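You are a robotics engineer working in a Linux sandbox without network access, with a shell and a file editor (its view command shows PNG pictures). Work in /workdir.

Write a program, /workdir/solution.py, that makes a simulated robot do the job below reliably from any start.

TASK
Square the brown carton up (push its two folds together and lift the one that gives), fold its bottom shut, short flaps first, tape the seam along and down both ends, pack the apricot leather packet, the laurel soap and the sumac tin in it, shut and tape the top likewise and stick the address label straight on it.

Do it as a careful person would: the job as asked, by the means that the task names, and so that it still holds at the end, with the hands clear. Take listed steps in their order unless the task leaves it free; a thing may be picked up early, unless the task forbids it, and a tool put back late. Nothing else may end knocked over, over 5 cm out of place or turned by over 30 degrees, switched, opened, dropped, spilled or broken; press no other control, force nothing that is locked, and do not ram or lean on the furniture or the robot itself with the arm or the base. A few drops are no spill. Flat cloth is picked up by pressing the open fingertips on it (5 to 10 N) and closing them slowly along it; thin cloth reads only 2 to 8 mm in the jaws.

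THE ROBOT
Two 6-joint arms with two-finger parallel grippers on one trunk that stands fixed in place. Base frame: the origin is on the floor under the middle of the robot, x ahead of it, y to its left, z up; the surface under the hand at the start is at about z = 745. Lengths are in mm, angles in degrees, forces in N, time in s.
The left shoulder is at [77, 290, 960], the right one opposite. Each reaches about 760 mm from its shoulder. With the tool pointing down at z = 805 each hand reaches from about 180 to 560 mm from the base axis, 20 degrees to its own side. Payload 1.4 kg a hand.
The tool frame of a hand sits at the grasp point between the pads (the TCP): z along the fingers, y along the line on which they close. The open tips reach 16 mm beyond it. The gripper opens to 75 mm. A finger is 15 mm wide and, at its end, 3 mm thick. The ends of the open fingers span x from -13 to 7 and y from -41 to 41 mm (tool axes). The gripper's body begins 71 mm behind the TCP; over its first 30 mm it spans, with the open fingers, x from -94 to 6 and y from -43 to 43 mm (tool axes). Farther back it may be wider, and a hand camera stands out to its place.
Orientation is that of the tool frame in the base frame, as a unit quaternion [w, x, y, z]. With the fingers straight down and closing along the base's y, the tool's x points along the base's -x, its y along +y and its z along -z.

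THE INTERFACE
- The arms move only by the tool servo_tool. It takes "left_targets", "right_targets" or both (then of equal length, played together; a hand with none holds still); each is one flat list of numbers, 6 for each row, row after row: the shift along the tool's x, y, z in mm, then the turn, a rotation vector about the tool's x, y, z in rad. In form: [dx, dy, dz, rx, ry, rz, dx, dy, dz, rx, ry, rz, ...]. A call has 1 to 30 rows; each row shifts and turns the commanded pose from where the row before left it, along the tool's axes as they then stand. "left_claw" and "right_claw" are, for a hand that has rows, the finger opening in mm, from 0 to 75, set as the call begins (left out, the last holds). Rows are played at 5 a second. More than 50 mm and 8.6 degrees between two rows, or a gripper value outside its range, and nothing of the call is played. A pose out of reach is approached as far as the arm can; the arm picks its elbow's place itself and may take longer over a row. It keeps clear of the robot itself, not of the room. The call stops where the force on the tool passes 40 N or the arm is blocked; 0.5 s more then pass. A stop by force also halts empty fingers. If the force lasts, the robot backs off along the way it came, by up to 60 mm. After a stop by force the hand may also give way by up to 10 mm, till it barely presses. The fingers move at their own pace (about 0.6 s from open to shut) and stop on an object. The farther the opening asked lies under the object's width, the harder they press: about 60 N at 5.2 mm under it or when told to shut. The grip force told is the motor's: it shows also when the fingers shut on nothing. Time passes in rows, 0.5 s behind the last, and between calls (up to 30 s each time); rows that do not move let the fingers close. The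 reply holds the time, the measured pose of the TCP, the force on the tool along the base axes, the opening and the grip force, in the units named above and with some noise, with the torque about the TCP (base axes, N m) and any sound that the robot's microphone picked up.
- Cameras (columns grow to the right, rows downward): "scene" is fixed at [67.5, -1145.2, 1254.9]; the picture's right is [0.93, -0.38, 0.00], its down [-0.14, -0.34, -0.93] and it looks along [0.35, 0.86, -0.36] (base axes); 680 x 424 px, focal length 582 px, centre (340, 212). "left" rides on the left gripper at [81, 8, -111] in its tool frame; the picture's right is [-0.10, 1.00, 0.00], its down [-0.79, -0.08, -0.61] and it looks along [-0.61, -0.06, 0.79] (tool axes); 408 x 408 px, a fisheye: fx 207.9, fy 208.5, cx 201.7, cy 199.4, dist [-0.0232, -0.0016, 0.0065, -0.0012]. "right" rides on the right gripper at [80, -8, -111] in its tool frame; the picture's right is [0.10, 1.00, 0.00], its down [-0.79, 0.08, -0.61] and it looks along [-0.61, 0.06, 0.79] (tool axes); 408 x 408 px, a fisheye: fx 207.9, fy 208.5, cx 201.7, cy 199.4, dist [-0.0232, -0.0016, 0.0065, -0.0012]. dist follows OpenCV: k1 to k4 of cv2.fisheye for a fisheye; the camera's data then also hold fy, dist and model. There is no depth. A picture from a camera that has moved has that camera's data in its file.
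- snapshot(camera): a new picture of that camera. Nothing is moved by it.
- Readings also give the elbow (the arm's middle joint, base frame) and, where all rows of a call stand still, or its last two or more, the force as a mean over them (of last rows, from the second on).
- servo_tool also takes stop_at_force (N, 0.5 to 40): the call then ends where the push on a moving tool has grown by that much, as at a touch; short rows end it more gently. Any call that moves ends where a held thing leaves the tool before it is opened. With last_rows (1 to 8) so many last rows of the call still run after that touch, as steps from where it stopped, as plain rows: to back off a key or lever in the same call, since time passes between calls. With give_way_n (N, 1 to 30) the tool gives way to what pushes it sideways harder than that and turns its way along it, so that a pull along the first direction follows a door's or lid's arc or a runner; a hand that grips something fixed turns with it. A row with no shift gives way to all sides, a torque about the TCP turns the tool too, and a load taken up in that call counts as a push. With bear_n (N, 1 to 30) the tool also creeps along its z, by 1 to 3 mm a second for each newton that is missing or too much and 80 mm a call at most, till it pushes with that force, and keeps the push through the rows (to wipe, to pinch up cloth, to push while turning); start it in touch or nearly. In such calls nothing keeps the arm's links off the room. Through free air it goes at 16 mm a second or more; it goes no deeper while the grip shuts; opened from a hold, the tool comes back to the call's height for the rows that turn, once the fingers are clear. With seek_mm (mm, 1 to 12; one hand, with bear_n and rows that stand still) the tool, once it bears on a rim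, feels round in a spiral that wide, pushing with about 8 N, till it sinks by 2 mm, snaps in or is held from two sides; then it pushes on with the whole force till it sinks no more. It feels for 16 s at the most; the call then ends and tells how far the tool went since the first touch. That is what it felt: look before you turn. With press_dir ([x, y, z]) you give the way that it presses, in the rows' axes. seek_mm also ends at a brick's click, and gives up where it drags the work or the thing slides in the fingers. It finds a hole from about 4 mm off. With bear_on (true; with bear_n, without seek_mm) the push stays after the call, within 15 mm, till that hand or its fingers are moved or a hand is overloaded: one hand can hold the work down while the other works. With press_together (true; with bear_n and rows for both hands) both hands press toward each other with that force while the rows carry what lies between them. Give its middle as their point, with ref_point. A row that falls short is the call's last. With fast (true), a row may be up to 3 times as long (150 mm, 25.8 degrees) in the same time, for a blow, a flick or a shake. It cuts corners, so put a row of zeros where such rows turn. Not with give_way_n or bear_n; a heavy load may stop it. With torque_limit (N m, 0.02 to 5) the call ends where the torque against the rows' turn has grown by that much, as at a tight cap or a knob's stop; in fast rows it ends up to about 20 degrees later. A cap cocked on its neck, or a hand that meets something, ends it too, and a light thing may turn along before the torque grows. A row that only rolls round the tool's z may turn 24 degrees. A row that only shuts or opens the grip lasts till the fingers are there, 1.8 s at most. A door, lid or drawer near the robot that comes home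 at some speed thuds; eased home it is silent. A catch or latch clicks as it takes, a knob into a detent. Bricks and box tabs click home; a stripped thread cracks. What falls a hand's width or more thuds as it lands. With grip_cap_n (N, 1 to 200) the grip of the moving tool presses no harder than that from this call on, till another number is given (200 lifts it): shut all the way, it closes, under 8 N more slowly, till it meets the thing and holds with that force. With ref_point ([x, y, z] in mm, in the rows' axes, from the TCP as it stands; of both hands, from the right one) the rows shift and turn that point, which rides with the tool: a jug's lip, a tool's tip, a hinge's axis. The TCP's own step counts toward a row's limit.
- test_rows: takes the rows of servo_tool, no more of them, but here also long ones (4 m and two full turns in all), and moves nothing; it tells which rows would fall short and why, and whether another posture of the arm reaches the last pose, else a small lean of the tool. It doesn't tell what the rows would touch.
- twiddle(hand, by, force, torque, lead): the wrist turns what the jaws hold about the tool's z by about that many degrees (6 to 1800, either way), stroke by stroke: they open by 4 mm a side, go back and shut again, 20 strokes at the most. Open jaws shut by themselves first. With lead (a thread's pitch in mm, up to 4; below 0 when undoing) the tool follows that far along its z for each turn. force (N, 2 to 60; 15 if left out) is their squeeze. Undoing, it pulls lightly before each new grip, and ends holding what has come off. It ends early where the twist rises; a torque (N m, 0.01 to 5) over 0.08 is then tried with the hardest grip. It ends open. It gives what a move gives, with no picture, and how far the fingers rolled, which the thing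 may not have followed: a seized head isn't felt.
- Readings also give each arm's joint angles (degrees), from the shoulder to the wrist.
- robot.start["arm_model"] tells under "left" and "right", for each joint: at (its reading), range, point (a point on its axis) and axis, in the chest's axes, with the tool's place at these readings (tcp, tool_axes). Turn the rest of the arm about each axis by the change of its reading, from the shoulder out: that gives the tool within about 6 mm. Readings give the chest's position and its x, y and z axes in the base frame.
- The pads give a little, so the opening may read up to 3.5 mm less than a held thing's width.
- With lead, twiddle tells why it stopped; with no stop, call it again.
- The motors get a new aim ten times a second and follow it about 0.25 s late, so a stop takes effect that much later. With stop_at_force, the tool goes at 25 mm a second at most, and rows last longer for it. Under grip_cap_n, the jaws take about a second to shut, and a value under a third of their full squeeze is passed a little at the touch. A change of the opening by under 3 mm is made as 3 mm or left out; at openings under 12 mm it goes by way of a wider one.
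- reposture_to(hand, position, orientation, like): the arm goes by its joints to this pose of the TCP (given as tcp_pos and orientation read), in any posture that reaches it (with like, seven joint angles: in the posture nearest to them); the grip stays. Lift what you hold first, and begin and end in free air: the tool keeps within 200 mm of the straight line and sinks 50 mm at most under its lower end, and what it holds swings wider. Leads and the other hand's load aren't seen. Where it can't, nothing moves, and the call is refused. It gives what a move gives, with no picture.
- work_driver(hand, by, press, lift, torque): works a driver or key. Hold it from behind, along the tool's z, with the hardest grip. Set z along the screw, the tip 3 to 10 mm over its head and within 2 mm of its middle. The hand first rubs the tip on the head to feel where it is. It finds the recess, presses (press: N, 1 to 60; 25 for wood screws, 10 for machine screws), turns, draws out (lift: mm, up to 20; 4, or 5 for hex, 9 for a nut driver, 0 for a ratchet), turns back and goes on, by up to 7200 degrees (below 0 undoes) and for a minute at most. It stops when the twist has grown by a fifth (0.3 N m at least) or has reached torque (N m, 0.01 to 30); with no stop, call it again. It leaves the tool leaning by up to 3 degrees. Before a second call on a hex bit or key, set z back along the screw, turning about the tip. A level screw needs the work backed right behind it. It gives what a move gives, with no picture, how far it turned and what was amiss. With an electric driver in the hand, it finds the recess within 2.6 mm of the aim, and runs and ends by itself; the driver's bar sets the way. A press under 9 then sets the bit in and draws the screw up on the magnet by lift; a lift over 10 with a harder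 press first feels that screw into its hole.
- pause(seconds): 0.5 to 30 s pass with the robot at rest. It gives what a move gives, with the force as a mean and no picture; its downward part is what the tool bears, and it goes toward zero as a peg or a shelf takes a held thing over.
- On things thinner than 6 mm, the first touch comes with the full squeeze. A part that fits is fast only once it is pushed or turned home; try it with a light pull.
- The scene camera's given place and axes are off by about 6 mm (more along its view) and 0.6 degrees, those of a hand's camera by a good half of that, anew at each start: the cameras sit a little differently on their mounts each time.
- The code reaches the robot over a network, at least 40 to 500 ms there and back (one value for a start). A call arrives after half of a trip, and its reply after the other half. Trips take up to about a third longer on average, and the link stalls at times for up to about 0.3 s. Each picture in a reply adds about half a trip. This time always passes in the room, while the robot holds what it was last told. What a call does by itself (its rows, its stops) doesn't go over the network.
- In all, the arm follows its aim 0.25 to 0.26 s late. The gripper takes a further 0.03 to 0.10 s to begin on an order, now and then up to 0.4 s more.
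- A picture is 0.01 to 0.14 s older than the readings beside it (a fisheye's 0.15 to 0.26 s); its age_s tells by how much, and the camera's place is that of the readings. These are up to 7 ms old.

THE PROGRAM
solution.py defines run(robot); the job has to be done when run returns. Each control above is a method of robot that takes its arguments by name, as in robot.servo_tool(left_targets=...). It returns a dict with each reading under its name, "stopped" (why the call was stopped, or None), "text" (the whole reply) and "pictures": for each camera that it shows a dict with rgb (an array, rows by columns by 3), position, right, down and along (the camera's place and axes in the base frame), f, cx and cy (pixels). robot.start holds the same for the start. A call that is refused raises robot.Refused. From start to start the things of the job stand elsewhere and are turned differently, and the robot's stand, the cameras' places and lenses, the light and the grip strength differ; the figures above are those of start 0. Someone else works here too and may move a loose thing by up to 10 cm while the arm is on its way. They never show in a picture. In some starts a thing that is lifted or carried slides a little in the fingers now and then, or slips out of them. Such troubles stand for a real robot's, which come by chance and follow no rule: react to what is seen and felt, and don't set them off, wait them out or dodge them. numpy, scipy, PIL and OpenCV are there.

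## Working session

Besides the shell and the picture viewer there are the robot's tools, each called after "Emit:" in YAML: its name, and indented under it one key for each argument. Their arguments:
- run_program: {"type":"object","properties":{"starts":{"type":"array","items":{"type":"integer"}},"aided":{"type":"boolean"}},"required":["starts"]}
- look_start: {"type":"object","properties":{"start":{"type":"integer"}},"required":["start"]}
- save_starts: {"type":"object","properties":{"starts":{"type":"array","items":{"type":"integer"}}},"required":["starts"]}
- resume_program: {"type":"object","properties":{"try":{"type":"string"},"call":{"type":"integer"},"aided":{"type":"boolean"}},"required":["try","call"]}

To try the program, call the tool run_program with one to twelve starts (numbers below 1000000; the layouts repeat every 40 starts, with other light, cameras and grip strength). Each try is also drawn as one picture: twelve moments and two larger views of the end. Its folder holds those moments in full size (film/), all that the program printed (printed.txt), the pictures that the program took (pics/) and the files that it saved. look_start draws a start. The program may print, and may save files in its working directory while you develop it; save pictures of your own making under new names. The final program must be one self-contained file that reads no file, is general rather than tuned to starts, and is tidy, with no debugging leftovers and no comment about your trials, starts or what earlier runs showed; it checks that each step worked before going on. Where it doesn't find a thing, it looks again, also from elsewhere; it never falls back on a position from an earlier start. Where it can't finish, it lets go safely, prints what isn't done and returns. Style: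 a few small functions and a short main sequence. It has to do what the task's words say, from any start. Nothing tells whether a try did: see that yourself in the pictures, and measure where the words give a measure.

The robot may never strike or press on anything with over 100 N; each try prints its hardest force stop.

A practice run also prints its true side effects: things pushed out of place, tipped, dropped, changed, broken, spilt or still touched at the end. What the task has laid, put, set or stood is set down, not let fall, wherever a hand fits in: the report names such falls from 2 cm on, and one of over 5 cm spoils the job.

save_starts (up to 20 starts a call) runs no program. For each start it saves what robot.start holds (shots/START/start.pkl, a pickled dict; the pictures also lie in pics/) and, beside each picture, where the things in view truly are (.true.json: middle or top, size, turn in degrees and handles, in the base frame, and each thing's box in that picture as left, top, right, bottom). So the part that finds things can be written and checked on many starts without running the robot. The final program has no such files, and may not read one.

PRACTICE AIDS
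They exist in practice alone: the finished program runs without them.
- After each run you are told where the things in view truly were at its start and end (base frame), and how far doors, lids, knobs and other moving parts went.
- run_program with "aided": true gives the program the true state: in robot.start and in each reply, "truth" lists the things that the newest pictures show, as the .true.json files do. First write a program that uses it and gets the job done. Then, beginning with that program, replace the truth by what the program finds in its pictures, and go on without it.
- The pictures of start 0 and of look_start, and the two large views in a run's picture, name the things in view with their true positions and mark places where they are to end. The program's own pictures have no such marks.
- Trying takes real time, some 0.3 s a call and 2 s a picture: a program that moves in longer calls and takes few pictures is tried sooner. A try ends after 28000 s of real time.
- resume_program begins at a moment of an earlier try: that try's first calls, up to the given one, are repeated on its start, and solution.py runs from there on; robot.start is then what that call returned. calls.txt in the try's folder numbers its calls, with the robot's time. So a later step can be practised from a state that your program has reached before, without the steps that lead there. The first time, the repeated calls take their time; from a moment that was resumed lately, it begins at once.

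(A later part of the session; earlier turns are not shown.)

```bash
cd /workdir; wc -l src/*.py dev/devkit.py dev/all.py dev/dry.py dev/util.py; cat src/a_core.py
```

```text
   618 src/a_core.py
   190 src/c_vision.py
    92 src/d_survey.py
   109 src/d_trays.py
    44 src/e_carton.py
   213 src/f_square.py
   154 src/g_fold.py
   206 src/h_tape.py
    95 src/i_turn.py
   104 src/j_pack.py
   121 src/k_label.py
   133 dev/devkit.py
     5 dev/all.py
   103 dev/dry.py
   106 dev/util.py
  2293 total
"""Erects a flat carton, tapes its bottom, packs it, tapes its top and labels it."""
import contextlib
import functools
import itertools
import re

import cv2
import numpy as np
from scipy.optimize import least_squares
from scipy.spatial.transform import Rotation

SIDES = ("left", "right")
TABLE = 745.0
UP = np.array([0.0, 0.0, 1.0])
DOWN = np.diag([-1.0, 1.0, -1.0])
REST = [-12, 5, 95, 62, 90, 0]


class Trouble(Exception):
    """A step did not work."""


class Dropped(Trouble):
    """What a hand held has slipped out of it."""


# ---------------------------------------------------------------- geometry

def unit(v):
    v = np.asarray(v, float)
    return v / np.linalg.norm(v)


def turn(axis, degrees):
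    return cv2.Rodrigues(unit(axis) * np.radians(degrees))[0]


def rx(degrees):
    return turn([1, 0, 0], degrees)


def ry(degrees):
    return turn([0, 1, 0], degrees)


def rz(degrees):
    return turn([0, 0, 1], degrees)


def pose(p=(0, 0, 0), R=np.eye(3)):
    T = np.eye(4)
    T[:3, :3], T[:3, 3] = R, p
    return T


def inv(T):
    return pose(-T[:3, :3].T @ T[:3, 3], T[:3, :3].T)


def at(T, points):
    return np.asarray(points, float) @ T[:3, :3].T + T[:3, 3]


def shifted(T, by):
    return pose(T[:3, 3] + by, T[:3, :3])


def rotvec(R):
    return Rotation.from_matrix(R).as_rotvec()


def nudged(T, x):
    """T turned by x[:3] (degrees) and shifted by x[3:], both in its own axes."""
    return T @ pose(x[3:6], cv2.Rodrigues(np.radians(x[:3]))[0])


def blend(A, B, s):
    spin = cv2.Rodrigues(s * rotvec(A[:3, :3].T @ B[:3, :3]))[0]
    return pose(A[:3, 3] + s * (B[:3, 3] - A[:3, 3]), A[:3, :3] @ spin)


def gap(A, B):
    """Distance (mm) and angle (degrees) between two poses."""
    return np.linalg.norm(A[:3, 3] - B[:3, 3]), np.degrees(np.linalg.norm(rotvec(A[:3, :3].T @ B[:3, :3])))


def axes(z, x):
    """The rotation with this z axis, and its x axis as near to x as can be."""
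    z = unit(z)
    x = unit(np.asarray(x, float) - z * np.dot(z, x))
    return np.column_stack([x, np.cross(z, x), z])


def heading(v):
    return np.degrees(np.arctan2(v[1], v[0]))


def wrap(degrees, period=360):
    return (degrees + period / 2) % period - period / 2


def block(T, *size):
    """An obstacle: the pose of its middle and its half sizes."""
    return T, np.array(size) / 2


def hand(bearing, tilt, roll=0):
    """A hand that points down, is rolled, and is then tilted to point toward the bearing."""
    return rz(bearing) @ ry(-tilt) @ rz(roll) @ DOWN


def tilt_for(side, p):
    """How far a hand has to be tilted to reach a place near the table with some ease."""
    return np.interp(np.linalg.norm(p[:2] - [60, 300 if side == "left" else -300]), [440, 620], [5, 38])


def tip(p, R, x=-1.0, y=0.0):
    """The pose of a hand whose fingertips are at p."""
    return pose(np.asarray(p, float) - R @ [x, y, 16], R)


def back(T, distance):
    return T @ pose([0, 0, -distance])


def other(side):
    return SIDES[side == "left"]


# ---------------------------------------------------------------- arms

class Arm:
    """Kinematics of one arm, with the difference between its motors and its links."""

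    JOINTS = [0, 1, 3, 4, 5, 6]
    FLEX = np.array([0, 0.055, 0.055, 0.27, 0.44, 0])  # degrees per N m
    PLAY = np.array([0, 0, 0, 0.09, 0.08, 0])
    LAG = np.array([0.12, 0.04, 0.02, 0.02, 0.04, 0.05])  # of the links behind the motors
    GIVE = np.degrees(1 / np.array([80, 80, 80, 10, 10, 10]))  # of the motors, in degrees per N m
    DRAG = np.array([0.12, 0.4, 0.25, 0.25, 0.25, 0.18])  # by how many degrees friction holds each joint back
    FINGER = [(-1, 0, 10, 6), (-6, 1, -4, 10), (-10, 2, -22, 13), (-30, 3, -24, 11), (-15, 8, -46, 18),
              (-50, 4, -46, 15)]

    def __init__(self, start, side):
        model = start["arm_model"][side]
        self.side = side
        self.zero, self.range, self.point, self.axis = (
            np.array(model[key], float)[self.JOINTS] for key in ("at", "range", "point", "axis"))
        self.axis /= np.linalg.norm(self.axis, axis=1, keepdims=True)
        self.twist = np.zeros((6, 4, 4))
        self.twist[:, :3, :3] = np.cross(np.eye(3), self.axis[:, None])
        self.twist[:, :3, 3] = np.cross(self.point, self.axis)
        self.tool = pose(model["tcp"], axes(model["tool_axes"][2], model["tool_axes"][0]))
        self.chest = pose(start["chest position"], axes(start["chest axes"][2], start["chest axes"][0]))
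        self.offset = np.zeros(6)
        self.mount = np.zeros(6)
        self.rise = 0.0
        self.tint = np.zeros(3)
        self.carry()
        self.reread(start)

    def carry(self, weight=0.0, centre=(0, 0, 0), contact=(0, 0, 0), load=()):
        """Tells what the hand holds: its weight, and in the tool's axes its centre, pushing point and spheres."""
        self.weight, self.centre, self.contact, self.load = weight, centre, contact, list(load)

    def chain(self, q):
        """The tool's pose, and a point and the direction of every joint's axis; q may hold many postures."""
        angles = np.radians(q - self.zero)[..., None, None]
        links = np.eye(4) + np.sin(angles) * self.twist + (1 - np.cos(angles)) * (self.twist @ self.twist)
        frames = [self.chest @ links[..., 0, :, :]]
        for i in range(1, 6):
            frames.append(frames[-1] @ links[..., i, :, :])
        frames = np.stack(frames, -3)
        points = (frames[..., :3, :3] @ self.point[..., None])[..., 0] + frames[..., :3, 3]
        return frames[..., 5, :, :] @ self.tool, points, (frames[..., :3, :3] @ self.axis[..., None])[..., 0]

    def balls(self, q):
        """Centres and radii of spheres that cover the hand, what it holds and the arm."""
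        F, p, dirs = self.chain(np.atleast_2d(q))
        hand = [(81, 8 if self.side == "left" else -8, -111, 23), (20, 0, -118, 10), (45, 0, -116, 10)]
        hand += [(-44, 0, z, 32) for z in (-100, -130, -166)]
        hand += [(x, y, -72, 24) for x in (-18, -45, -73) for y in (-21, 21)]
        hand += [(x, k * (self.width / 2 + y), z, r) for k in (-1, 1) for x, y, z, r in self.FINGER]
        hand = np.array(hand + self.load)
        centres = [hand[:, :3] @ F[:, :3, :3].transpose(0, 2, 1) + F[:, None, :3, 3], p[:, 4:5] + 10 * dirs[:, 4:5],
                   np.linspace(p[:, 3], p[:, 2], 7, axis=1), np.linspace(p[:, 2], p[:, 1], 6, axis=1)[:, :4]]
        return np.concatenate(centres, 1), np.r_[hand[:, 3], 36, 38, [35] * 6, [43] * 4]

    def hull(self, q):
        """Like balls, with the corners and motor housings that the servo keeps clear of the other arm."""
        (F, p, dirs), (centres, radii) = self.chain(np.atleast_2d(q)), self.balls(q)
        corners = np.array(list(itertools.product((-10, -85), (-35, 35), (-61, -97))))
        bow = np.cross(p[:, 3] - p[:, 2], dirs[:, 2]) / 4.5
        more = [corners @ F[:, :3, :3].transpose(0, 2, 1) + F[:, None, :3, 3], p[:, 3:4], (p[:, 3:4] + p[:, 4:5]) / 2,
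                p[:, 4:5] + [[-28], [30]] * dirs[:, 4:5], np.linspace(p[:, 3], p[:, 2] + bow, 6, axis=1)[:, 1:]]
        return np.concatenate([centres, *more], 1), np.r_[radii, [10] * 8, 54, 42, 43, 43, [47] * 5]

    def fk(self, q):
        return self.chain(q)[0]

    def limits(self):
        return (self.range + self.offset[:, None] + [2.5, -2.5]).T

    def ik(self, T, q):
        """Joint angles for the pose, starting from q, and by how much they miss it."""
        low, high = self.limits()
        for _ in range(40):
            F, points, dirs = self.chain(q)
            miss = np.r_[T[:3, 3] - F[:3, 3], 200 * cv2.Rodrigues(T[:3, :3] @ F[:3, :3].T)[0].ravel()]
            if np.linalg.norm(miss) < 0.1:
                break
            J = np.vstack([np.cross(dirs, F[:3, 3] - points).T, 200 * dirs.T])
            step = np.degrees(np.linalg.solve(J.T @ J + 20 * np.eye(6), J.T @ miss))
            q, before = np.clip(q + step * min(1, 25 / np.abs(step).max()), low, high), q
            if np.abs(q - before).max() < 0.003:
                break
        return q, np.linalg.norm(miss)

    def reach(self, T):
        """Like ik, from the present posture or else from one of some usual ones."""
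        best = self.ik(T, self.q)
        for roll in (0.0, 90.0, -90.0):
            if best[1] > 3:
                best = min(best, self.ik(T, np.array([20, 10, 90, 50, 90, roll])), key=lambda pair: pair[1])
        return best

    def sag(self, q):
        """How far the links bend under their own weight, in degrees at each joint."""
        F, p, dirs = self.chain(q)
        centres = np.array([(p[1] + p[2]) / 2, (p[2] + p[3]) / 2, p[4], p[5], at(F, [-44, 0, -100])])
        weights = np.outer([1.5, 1.0, 0.45, 0.4, 0.6], -9.81e-3 * UP)
        torque = np.array([np.cross(centres[max(j - 1, 0):] - p[j], weights[max(j - 1, 0):]).sum(0) @ dirs[j]
                           for j in range(6)])
        return self.FLEX * torque + self.PLAY * np.tanh(torque / 0.08)

    def read(self, reply):
        w, x, y, z = reply[self.side + "_orientation"]
        self.told = pose(reply[self.side + "_tcp_pos"] + self.rise * UP, Rotation.from_quat([x, y, z, w]).as_matrix())
        self.motors = np.array(reply[self.side + "_joint angles"], float)[self.JOINTS]
        self.force = np.array(reply.get(self.side + "_mean force", reply[self.side + "_wrist_force"]), float)
        self.width = reply[self.side + "_grip_width"]

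    def reread(self, reply):
        """Takes the measured pose as the commanded one, as the robot does after a stop."""
        self.read(reply)
        self.sent, self.aim, self.push, self.sense = self.told, self.motors, np.zeros(3), np.zeros(6)
        self.rebase()

    def lift(self, by):
        """Raises the frame in which true poses are told."""
        self.rise += by
        self.chest, self.told, self.sent = (shifted(T, by * UP) for T in (self.chest, self.told, self.sent))
        self.rebase()

    def rebase(self):
        self.q = self.links() + self.offset
        self.goal = self.true()

    def strain(self):
        """The torque that each motor gives beyond the arm's own weight and friction."""
        return (self.aim - self.motors - self.sense * self.DRAG) / self.GIVE

    def links(self):
        return self.motors + self.sag(self.motors) - self.FLEX * self.strain() - self.LAG * self.sense

    def true(self):
        """Where the tool really is."""
        return self.fk(self.links() + self.offset) @ inv(self.fk(self.motors)) @ self.told

    def felt(self):
        """The force that the hand exerts, from how far its motors lag."""
        F, points, dirs = self.chain(self.links() + self.offset)
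        torque = self.strain() - np.cross(dirs, at(F, self.centre) - points) @ (self.weight * UP) / 1000
        trust = self.GIVE / self.DRAG
        levers = np.cross(dirs, at(F, self.contact) - points) / 1000
        return np.linalg.lstsq(levers * trust[:, None], torque * trust, rcond=None)[0]

    def bearing(self, p):
        """The direction in which a place lies from this arm's shoulder."""
        return heading(np.asarray(p)[:2] - self.point[0, :2])

    def aim_for(self, row):
        """The motors' aim for a row: the links' angles, the tool's push and the way each joint is turning."""
        q, push, sense = np.split(row, [6, 9])
        F, points, dirs = self.chain(q)
        torque = sum(np.cross(dirs, at(F, point) - points) @ force / 1000
                     for point, force in ((self.contact, push), (self.centre, self.weight * UP)))
        return q - self.offset - self.sag(q) + torque * (self.GIVE + self.FLEX) + sense * (self.DRAG + self.LAG)

    def order(self, row):
        return self.fk(self.aim_for(row))

    def row(self):
        return np.r_[self.q, self.push, self.sense]


class Robot:
    """Moves the hands through true poses."""

    def __init__(self, robot):
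        self.robot = robot
        self.arm = {side: Arm(robot.start, side) for side in SIDES}
        self.reply = robot.start
        self.known = {}
        self.heard = ""
        self.room = {"table": [block(pose([600, 0, TABLE - 100]), 1000, 2000, 200)],
                     "trunk": [block(pose([0, 0, 785]), 330, 1000, 200)]}

    def spaces(self, points, without=()):
        """The distance of each point from the nearest thing in the room."""
        T, half = map(np.array, zip(*[b for name, parts in self.room.items() if name not in without for b in parts]))
        out = np.abs((points.reshape(-1, 3) - T[:, None, :3, 3]) @ T[:, :3, :3]) - half[:, None]
        apart = np.linalg.norm(np.maximum(out, 0), axis=-1) + np.minimum(out.max(-1), 0)
        return apart.min(0).reshape(points.shape[:-1])

    def apart(self, side, q):
        """For each posture, the least room between this arm and the other."""
        (centres, radii), arm = self.arm[side].hull(q), self.arm[other(side)]
        others, widths = arm.hull(arm.q)
        return (np.linalg.norm(centres[:, :, None] - others[0], axis=-1) - radii[:, None] - widths).min((1, 2)) - 5

    def clearance(self, side, q, without=()):
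        """For each posture, the least room between this arm and the things or the other arm."""
        centres, radii = self.arm[side].balls(q)
        room = (self.spaces(centres, without) - radii).min(1)
        return room if other(side) in without else np.minimum(room, self.apart(side, q))

    def ease(self, side, poses, without=()):
        """How well the hand gets through the poses: its least room in mm, less where joints near their limits."""
        arm, rows = self.arm[side], []
        for T in poses:
            q, miss = arm.ik(T, rows[-1]) if rows else arm.reach(T)
            if miss > 3:
                return -40 - miss
            rows.append(q)
        low, high = arm.limits()
        low[2] = 14
        return min(self.clearance(side, np.array(rows), without).min(), 3 * np.minimum(rows - low, high - rows).min())

    def choose(self, side, ways, without=(), enough=20, least=0):
        """The first of the ways (lists of poses) that has room enough, else the one with the most."""
        best = (least, None)
        for way in ways:
            best = max(best, (self.ease(side, way, without), way), key=lambda pair: pair[0])
            if best[0] >= enough:
                break
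        if best[1] is None:
            raise Trouble(f"the {side} hand has no room to work")
        return best[1]

    def route(self, side, end, margin):
        """Postures that lead the arm to the end posture, clear of everything."""
        arm, rng = self.arm[side], np.random.default_rng(0)
        s = np.linspace(0, 1, 41)
        ends = self.clearance(side, np.array([arm.q, end])) - 1
        need = np.minimum(margin, np.minimum(ends[0] + 60 * s, ends[1] + 60 * (1 - s)))
        waves = np.sin(np.outer(s, [1, 2, 3]) * np.pi)
        best, bends, (low, high) = (np.inf, None, None), np.zeros((3, 6)), arm.limits()
        low[2] = min(30, arm.q[2], end[2])
        spare = np.minimum(3 * waves[:, :1], 1) * (3 + arm.weight * np.array([0, 0, 0, 2, 2, 1]))
        for n in range(1500):
            trial = bends + min(n, 1) * rng.normal(0, rng.choice([2, 6, 16]), (3, 6)) / [[1], [2], [3]]
            way = np.clip(np.linspace(arm.q, end, 41) + waves @ trial, low + spare, high - spare)
            lack = np.maximum(need - self.clearance(side, way), 0)
            cost = lack.sum() + 0.3 * np.linalg.norm(np.diff(way, axis=0), axis=1).sum()
            if cost < best[0]:
                best, bends = (cost, lack.max(), way), trial
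            if best[1] < 1 or best[1] < 5 and n > 200:
                break
        if best[1] > margin / 2:
            raise Trouble(f"the {side} hand finds no free way to {arm.fk(end)[:3, 3].round()}")
        count = int(np.abs(np.diff(best[2], axis=0)).max() * 40 / 7) + 2
        return [np.array([np.interp(t, s, joint) for joint in best[2].T]) for t in np.linspace(0, 1, count)[1:]]

    def go(self, side, to, claw=None, hold=0):
        """Brings one hand through free air to a pose or a posture."""
        if claw is not None and abs(claw - self.arm[side].width) > 3:
            self.grip(side, claw, 3)
        for margin in (22, 30, 38):
            way = self.route(side, self.posture(side, to) if np.ndim(to) == 2 else np.array(to, float), margin)
            if self.play({side: way + way[-1:] * hold}, {}):
                return self.resync(side)
        raise Trouble(f"the {side} hand was stopped on its way")

    def resync(self, side):
        """Rows are relative, and what the servo clips off one is lost; this names the hand's pose outright."""
        arm = self.arm[side]
        if gap(arm.true(), arm.goal)[0] > 4.5 + 2 * arm.weight:
            x, y, z, w = Rotation.from_matrix(arm.sent[:3, :3]).as_quat()
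            with contextlib.suppress(self.robot.Refused):
                arm.read(self.robot.reposture_to(hand=side, position=(arm.sent[:3, 3] - arm.rise * UP).tolist(),
                                                 orientation=[w, x, y, z], like=np.insert(arm.aim, 2, 0).tolist()))

    def meet(self, left, right, claws=(None, None)):
        """Brings both hands to their poses, one after the other; the right one makes way first if it has to."""
        if self.apart("left", np.linspace(self.arm["left"].q, self.posture("left", left), 9)[1:]).min() < 30:
            self.go("right", REST)
        self.go("left", left, claws[0])
        self.go("right", right, claws[1])

    def move(self, left=None, right=None, speed=150, spin=38, hold=0, **options):
        """Moves along straight lines through the poses; tells whether it got to the end."""
        ways = {s: w if isinstance(w, list) else [w] for s, w in zip(SIDES, (left, right)) if w is not None}
        now = {s: self.arm[s].goal for s in ways}
        rows = {s: [] for s in ways}
        for i in range(max(map(len, ways.values()))):
            to = {s: w[min(i, len(w) - 1)] for s, w in ways.items()}
            n = int(np.ceil(max(5 * max(np.divide(gap(now[s], to[s]), (speed, spin))) for s in ways) - 0.01)) or 1
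            for s in ways:
                rows[s] += [blend(now[s], to[s], (k + 1) / n) for k in range(n)]
            now = to
        return self.play({s: self.solve(s, r + r[-1:] * hold) for s, r in rows.items()}, options)

    def solve(self, side, poses):
        arm, rows = self.arm[side], []
        q = arm.q
        for T in poses:
            q, miss = arm.ik(T, q)
            if miss > 12:
                raise Trouble(f"the {side} hand cannot reach {T[:3, 3].round()}")
            rows.append(q)
        return rows

    def swing(self, left=None, right=None, hold=0, **options):
        """Moves through free air by the joints, to poses or to joint angles."""
        ends = {s: self.posture(s, w) if np.ndim(w) == 2 else np.array(w, float)
                for s, w in zip(SIDES, (left, right)) if w is not None}
        n = int(max(np.abs(q - self.arm[s].q).max() for s, q in ends.items()) / 8) + 1
        return self.play({s: list(np.linspace(self.arm[s].q, q, n + 1)[1:]) + [q] * hold for s, q in ends.items()},
                         options)

    def posture(self, side, T):
        q, miss = self.arm[side].reach(T)
        if miss > 3:
            raise Trouble(f"the {side} hand cannot reach {T[:3, 3].round()}")
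        return q

    def play(self, rows, options):
        """Sends rows of joint angles, split into steps and calls that the servo accepts."""
        steps = {s: [] for s in rows}
        last = {s: (self.arm[s].row(), self.arm[s].sent) for s in rows}
        for s, angles in rows.items():
            arm = self.arm[s]
            pushes = np.linspace(arm.push, options.pop(s + "_push", arm.push), len(angles) + 1)
            senses = [arm.sense]
            for step in np.diff([arm.q, *angles], axis=0):
                senses.append(np.clip(senses[-1] + step / 0.12, -1, 1))
            rows[s] = np.hstack([angles, pushes[1:], senses[1:]])
        for row in zip(*rows.values()):
            ends = {s: (r, self.arm[s].order(r)) for s, r in zip(rows, row)}
            n = int(max(max(np.divide(gap(last[s][1], ends[s][1]), (46, 8))) for s in rows)) + 1
            for s in rows:
                between = np.linspace(last[s][0], ends[s][0], n + 1)[1:-1]
                steps[s] += [(r, self.arm[s].order(r)) for r in between] + [ends[s]]
            last = ends
        count = len(next(iter(steps.values())))
        return all(self.send({s: steps[s][first:first + 30] for s in rows}, options) for first in range(0, count, 30))

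    def send(self, steps, options):
        call = dict(options)
        for side, part in steps.items():
            poses = [self.arm[side].sent] + [T for _, T in part]
            call[side + "_targets"] = [float(v) for A, B in zip(poses, poses[1:]) for D in [inv(A) @ B]
                                       for v in (*D[:3, 3], *rotvec(D[:3, :3]))]
        self.reply = reply = self.robot.servo_tool(**call)
        self.heard += " ".join(re.findall(r"heard:.*", reply["text"]))
        short = re.findall(r"(\w+) hand out of reach[^\n]*?\(row (\d+):[^\n]*?short by ([\d.]+) mm", reply["text"])
        for side, arm in self.arm.items():
            arm.read(reply)
            if reply["stopped"]:
                arm.reread(reply)
            elif side in steps:
                k = int(short[0][1]) - 1 if short else len(steps[side]) - 1
                before = steps[side][k - 1] if k else (arm.row(), arm.sent)
                row, T = steps[side][k]
                lost = sum(float(mm) for hand, _, mm in short if hand == side) / (gap(before[1], T)[0] + 1e-6)
                row, arm.sent = row + min(lost, 1) * (before[0] - row), blend(T, before[1], min(lost, 1))
                arm.q, arm.push, arm.sense = np.split(row, [6, 9])
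                arm.goal, arm.aim = arm.fk(arm.q), arm.aim_for(row)
        for side in re.findall(r"(left|right) hand\): the held thing left", reply["stopped"] or ""):
            self.arm[side].carry()
            raise Dropped(f"what the {side} hand held has slipped out")
        if reply["stopped"] and "stop_at_force" not in options:
            raise Trouble("a hand has met something")
        return not (reply["stopped"] or short)

    def grip(self, side, width, rows=4, **options):
        self.move(**{side: self.arm[side].goal, side + "_claw": float(width)}, hold=rows - 1, **options)
        return self.arm[side].width

    def settle(self, side, T, within=1.5):
        """Moves to the pose in free air and makes up for the joints' friction."""
        arm = self.arm[side]
        self.move(**{side: T})
        for _ in range(2):
            off, tilt = gap(arm.true(), T)
            if off > within or tilt > 1:
                self.move(**{side: arm.goal @ inv(arm.true()) @ T})

    def look(self, name):
        picture = self.robot.snapshot(camera=name)["pictures"][name]
        return View(picture, self.arm.get(name), self.arm.values())


# ---------------------------------------------------------------- cameras

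class View:
    """A picture with its camera; a hand's camera follows the arm's calibration."""

    def __init__(self, picture, arm, arms):
        self.rgb = np.ascontiguousarray(picture["rgb"])
        self.f = np.array([picture["f"], picture.get("fy", picture["f"])])
        self.c = np.array([picture["cx"], picture["cy"]])
        self.k = np.r_[picture["dist"][::-1], 1] if picture.get("model") == "fisheye" else None
        self.T = pose(picture["position"], axes(picture["along"], picture["right"]))
        self.arm, self.balls = arm, [a.balls(a.links() + a.offset) for a in arms if a is not arm]
        self.covered = []
        if arm:
            self.q, self.opening = arm.links(), arm.width
            self.on_tool = inv(arm.fk(arm.motors)) @ shifted(self.T, arm.rise * UP)
            self.place()

    def place(self):
        self.hand = self.arm.fk(self.q + self.arm.offset)
        self.T = nudged(self.hand @ self.on_tool, self.arm.mount)

    def pixels(self, points):
        X = (np.asarray(points, float) - self.T[:3, 3]) @ self.T[:3, :3]
        if self.k is None:
            return X[..., :2] / np.maximum(X[..., 2:], 1e-3) * self.f + self.c
        r = np.linalg.norm(X[..., :2], axis=-1, keepdims=True) + 1e-9
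        angle = np.minimum(np.arctan2(r, X[..., 2:]), 1.5)
        return X[..., :2] / r * angle * np.polyval(self.k, angle ** 2) * self.f + self.c

    def bearings(self, uv):
        """Unit rays in the camera's own axes."""
        m = (np.asarray(uv, float) - self.c) / self.f
        r = np.linalg.norm(m, axis=-1, keepdims=True) + 1e-9
        angle = np.arctan(r) if self.k is None else r
        for _ in range(0 if self.k is None else 5):
            angle = r / np.polyval(self.k, angle ** 2)
        return np.concatenate([m / r * np.sin(angle), np.cos(angle)], -1)

    def on_level(self, uv, z):
        ray = self.bearings(uv) @ self.T[:3, :3].T
        return self.T[:3, 3] + ray * (z - self.T[2, 3]) / np.minimum(ray[..., 2:], -1e-3)

    def clear(self):
        """1 where the picture shows the room rather than the hand or the lens's rim."""
        mask = cv2.fillPoly(np.ones(self.rgb.shape[:2], np.uint8), self.covered, 0)
        for centres, radii in self.balls:
            far = np.linalg.norm(centres[0] - self.T[:3, 3], axis=1)
            for uv, r in zip(self.pixels(centres[0]), 1.1 * self.f[0] * radii / far):
                cv2.circle(mask, np.clip(uv, -999, 1999).astype(int).tolist(), int(r) + 1, 0, -1)
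        if self.arm:
            rows, cols = np.indices(mask.shape)
            mask[np.hypot(cols - self.c[0], rows - self.c[1]) > 212] = 0
            y = self.opening / 2
            parts = [[(x, s * w, z) for x, z, thick in ((9, 18, 6), (-15, 18, 6), (10, -66, 34), (-96, -66, 30))
                      for w in (y - 3, y + thick)] for s in (-1, 1)]
            parts.append([(x, w, z) for x in (12, -96) for w in (-48, 48) for z in (-60, -100)])
            parts.append([(x, w, z) for x in (-6, -80) for w in (-34, 34) for z in (-90, -200)])
            for corners in map(np.array, parts):
                cloud = np.linspace(corners[:, None], corners[None], 5).reshape(-1, 3)
                cv2.fillConvexPoly(mask, cv2.convexHull(self.pixels(at(self.hand, cloud)).astype(np.int32)), 0)
        return mask


# ---------------------------------------------------------------- calibration

def matched_rays(views):
    """Features seen in two views: the views' indices and the ray in each."""
    sift, found = cv2.SIFT_create(contrastThreshold=0.012, enable_precise_upscale=True), []
    for view in views:
        mask = cv2.erode(view.clear(), np.ones((9, 9), np.uint8))
        keys, d = sift.detectAndCompute(cv2.cvtColor(view.rgb, cv2.COLOR_RGB2GRAY), mask)
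        small = np.array([key.size < 9 for key in keys])
        found.append((view.bearings([key.pt for key in keys])[small], np.sqrt(d / d.sum(1, keepdims=True))[small]))
    out = []
    for i, (a, da) in enumerate(found):
        for j, (b, db) in enumerate(found[:i]):
            dist = np.sqrt(np.maximum(2 - 2 * da @ db.T, 0))
            k, two = dist.argmin(1), np.partition(dist, 1, axis=1)[:, :2]
            normal = np.cross(unit(views[j].T[:3, 3] - views[i].T[:3, 3]), a @ views[i].T[:3, :3].T)
            good = (two[:, 0] < 0.75 * two[:, 1]) & (dist.argmin(0)[k] == np.arange(len(k)))
            good &= np.abs((normal * (b[k] @ views[j].T[:3, :3].T)).sum(1)) < 0.25
            out += [(i, j, a[m], b[k[m]]) for m in np.flatnonzero(good)]
    return [np.array(column) for column in zip(*out)]


def calibrate(arms, views):
    """Fits the joints' offsets and the cameras' mounts so that the views agree with each other."""
    i, j, a, b = matched_rays(views)
    spread = np.tile([0.6, 0.3, 0.4, 1.5, 1.5, 4, 0.3, 0.3, 0.3, 3, 3, 6], 2)

    def misfit(x):
        for arm, values in zip(arms, (x * spread).reshape(2, 2, 6)):
            arm.offset, arm.mount = values
        for view in views:
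            view.place()
        T = np.array([view.T for view in views])
        ra, rb = np.einsum("nij,nj->ni", T[i, :3, :3], a), np.einsum("nij,nj->ni", T[j, :3, :3], b)
        na, nb = (np.cross(T[j, :3, 3] - T[i, :3, 3], r) for r in (ra, rb))
        return 208 * (na * rb).sum(1) / np.sqrt((na ** 2).sum(1) + (nb ** 2).sum(1))

    x = np.zeros(24)
    for scale in (12, 6, 3, 2, 1, 1, 0.6, 0.6, 0.6):
        r = misfit(x)
        J = np.column_stack([(misfit(x + 1e-3 * e) - r) / 1e-3 for e in np.eye(24)])
        step = np.zeros(24)
        for _ in range(6):
            w = 1 / (1 + ((r + J @ step) / scale) ** 2) / (3 * scale) ** 2
            step = -np.linalg.solve(J.T * w @ J + np.eye(24), J.T * w @ r + x)
        x += step
    agreeing = np.count_nonzero(np.abs(misfit(x)) < 1)
    for arm in arms:
        arm.rebase()
    return agreeing
```

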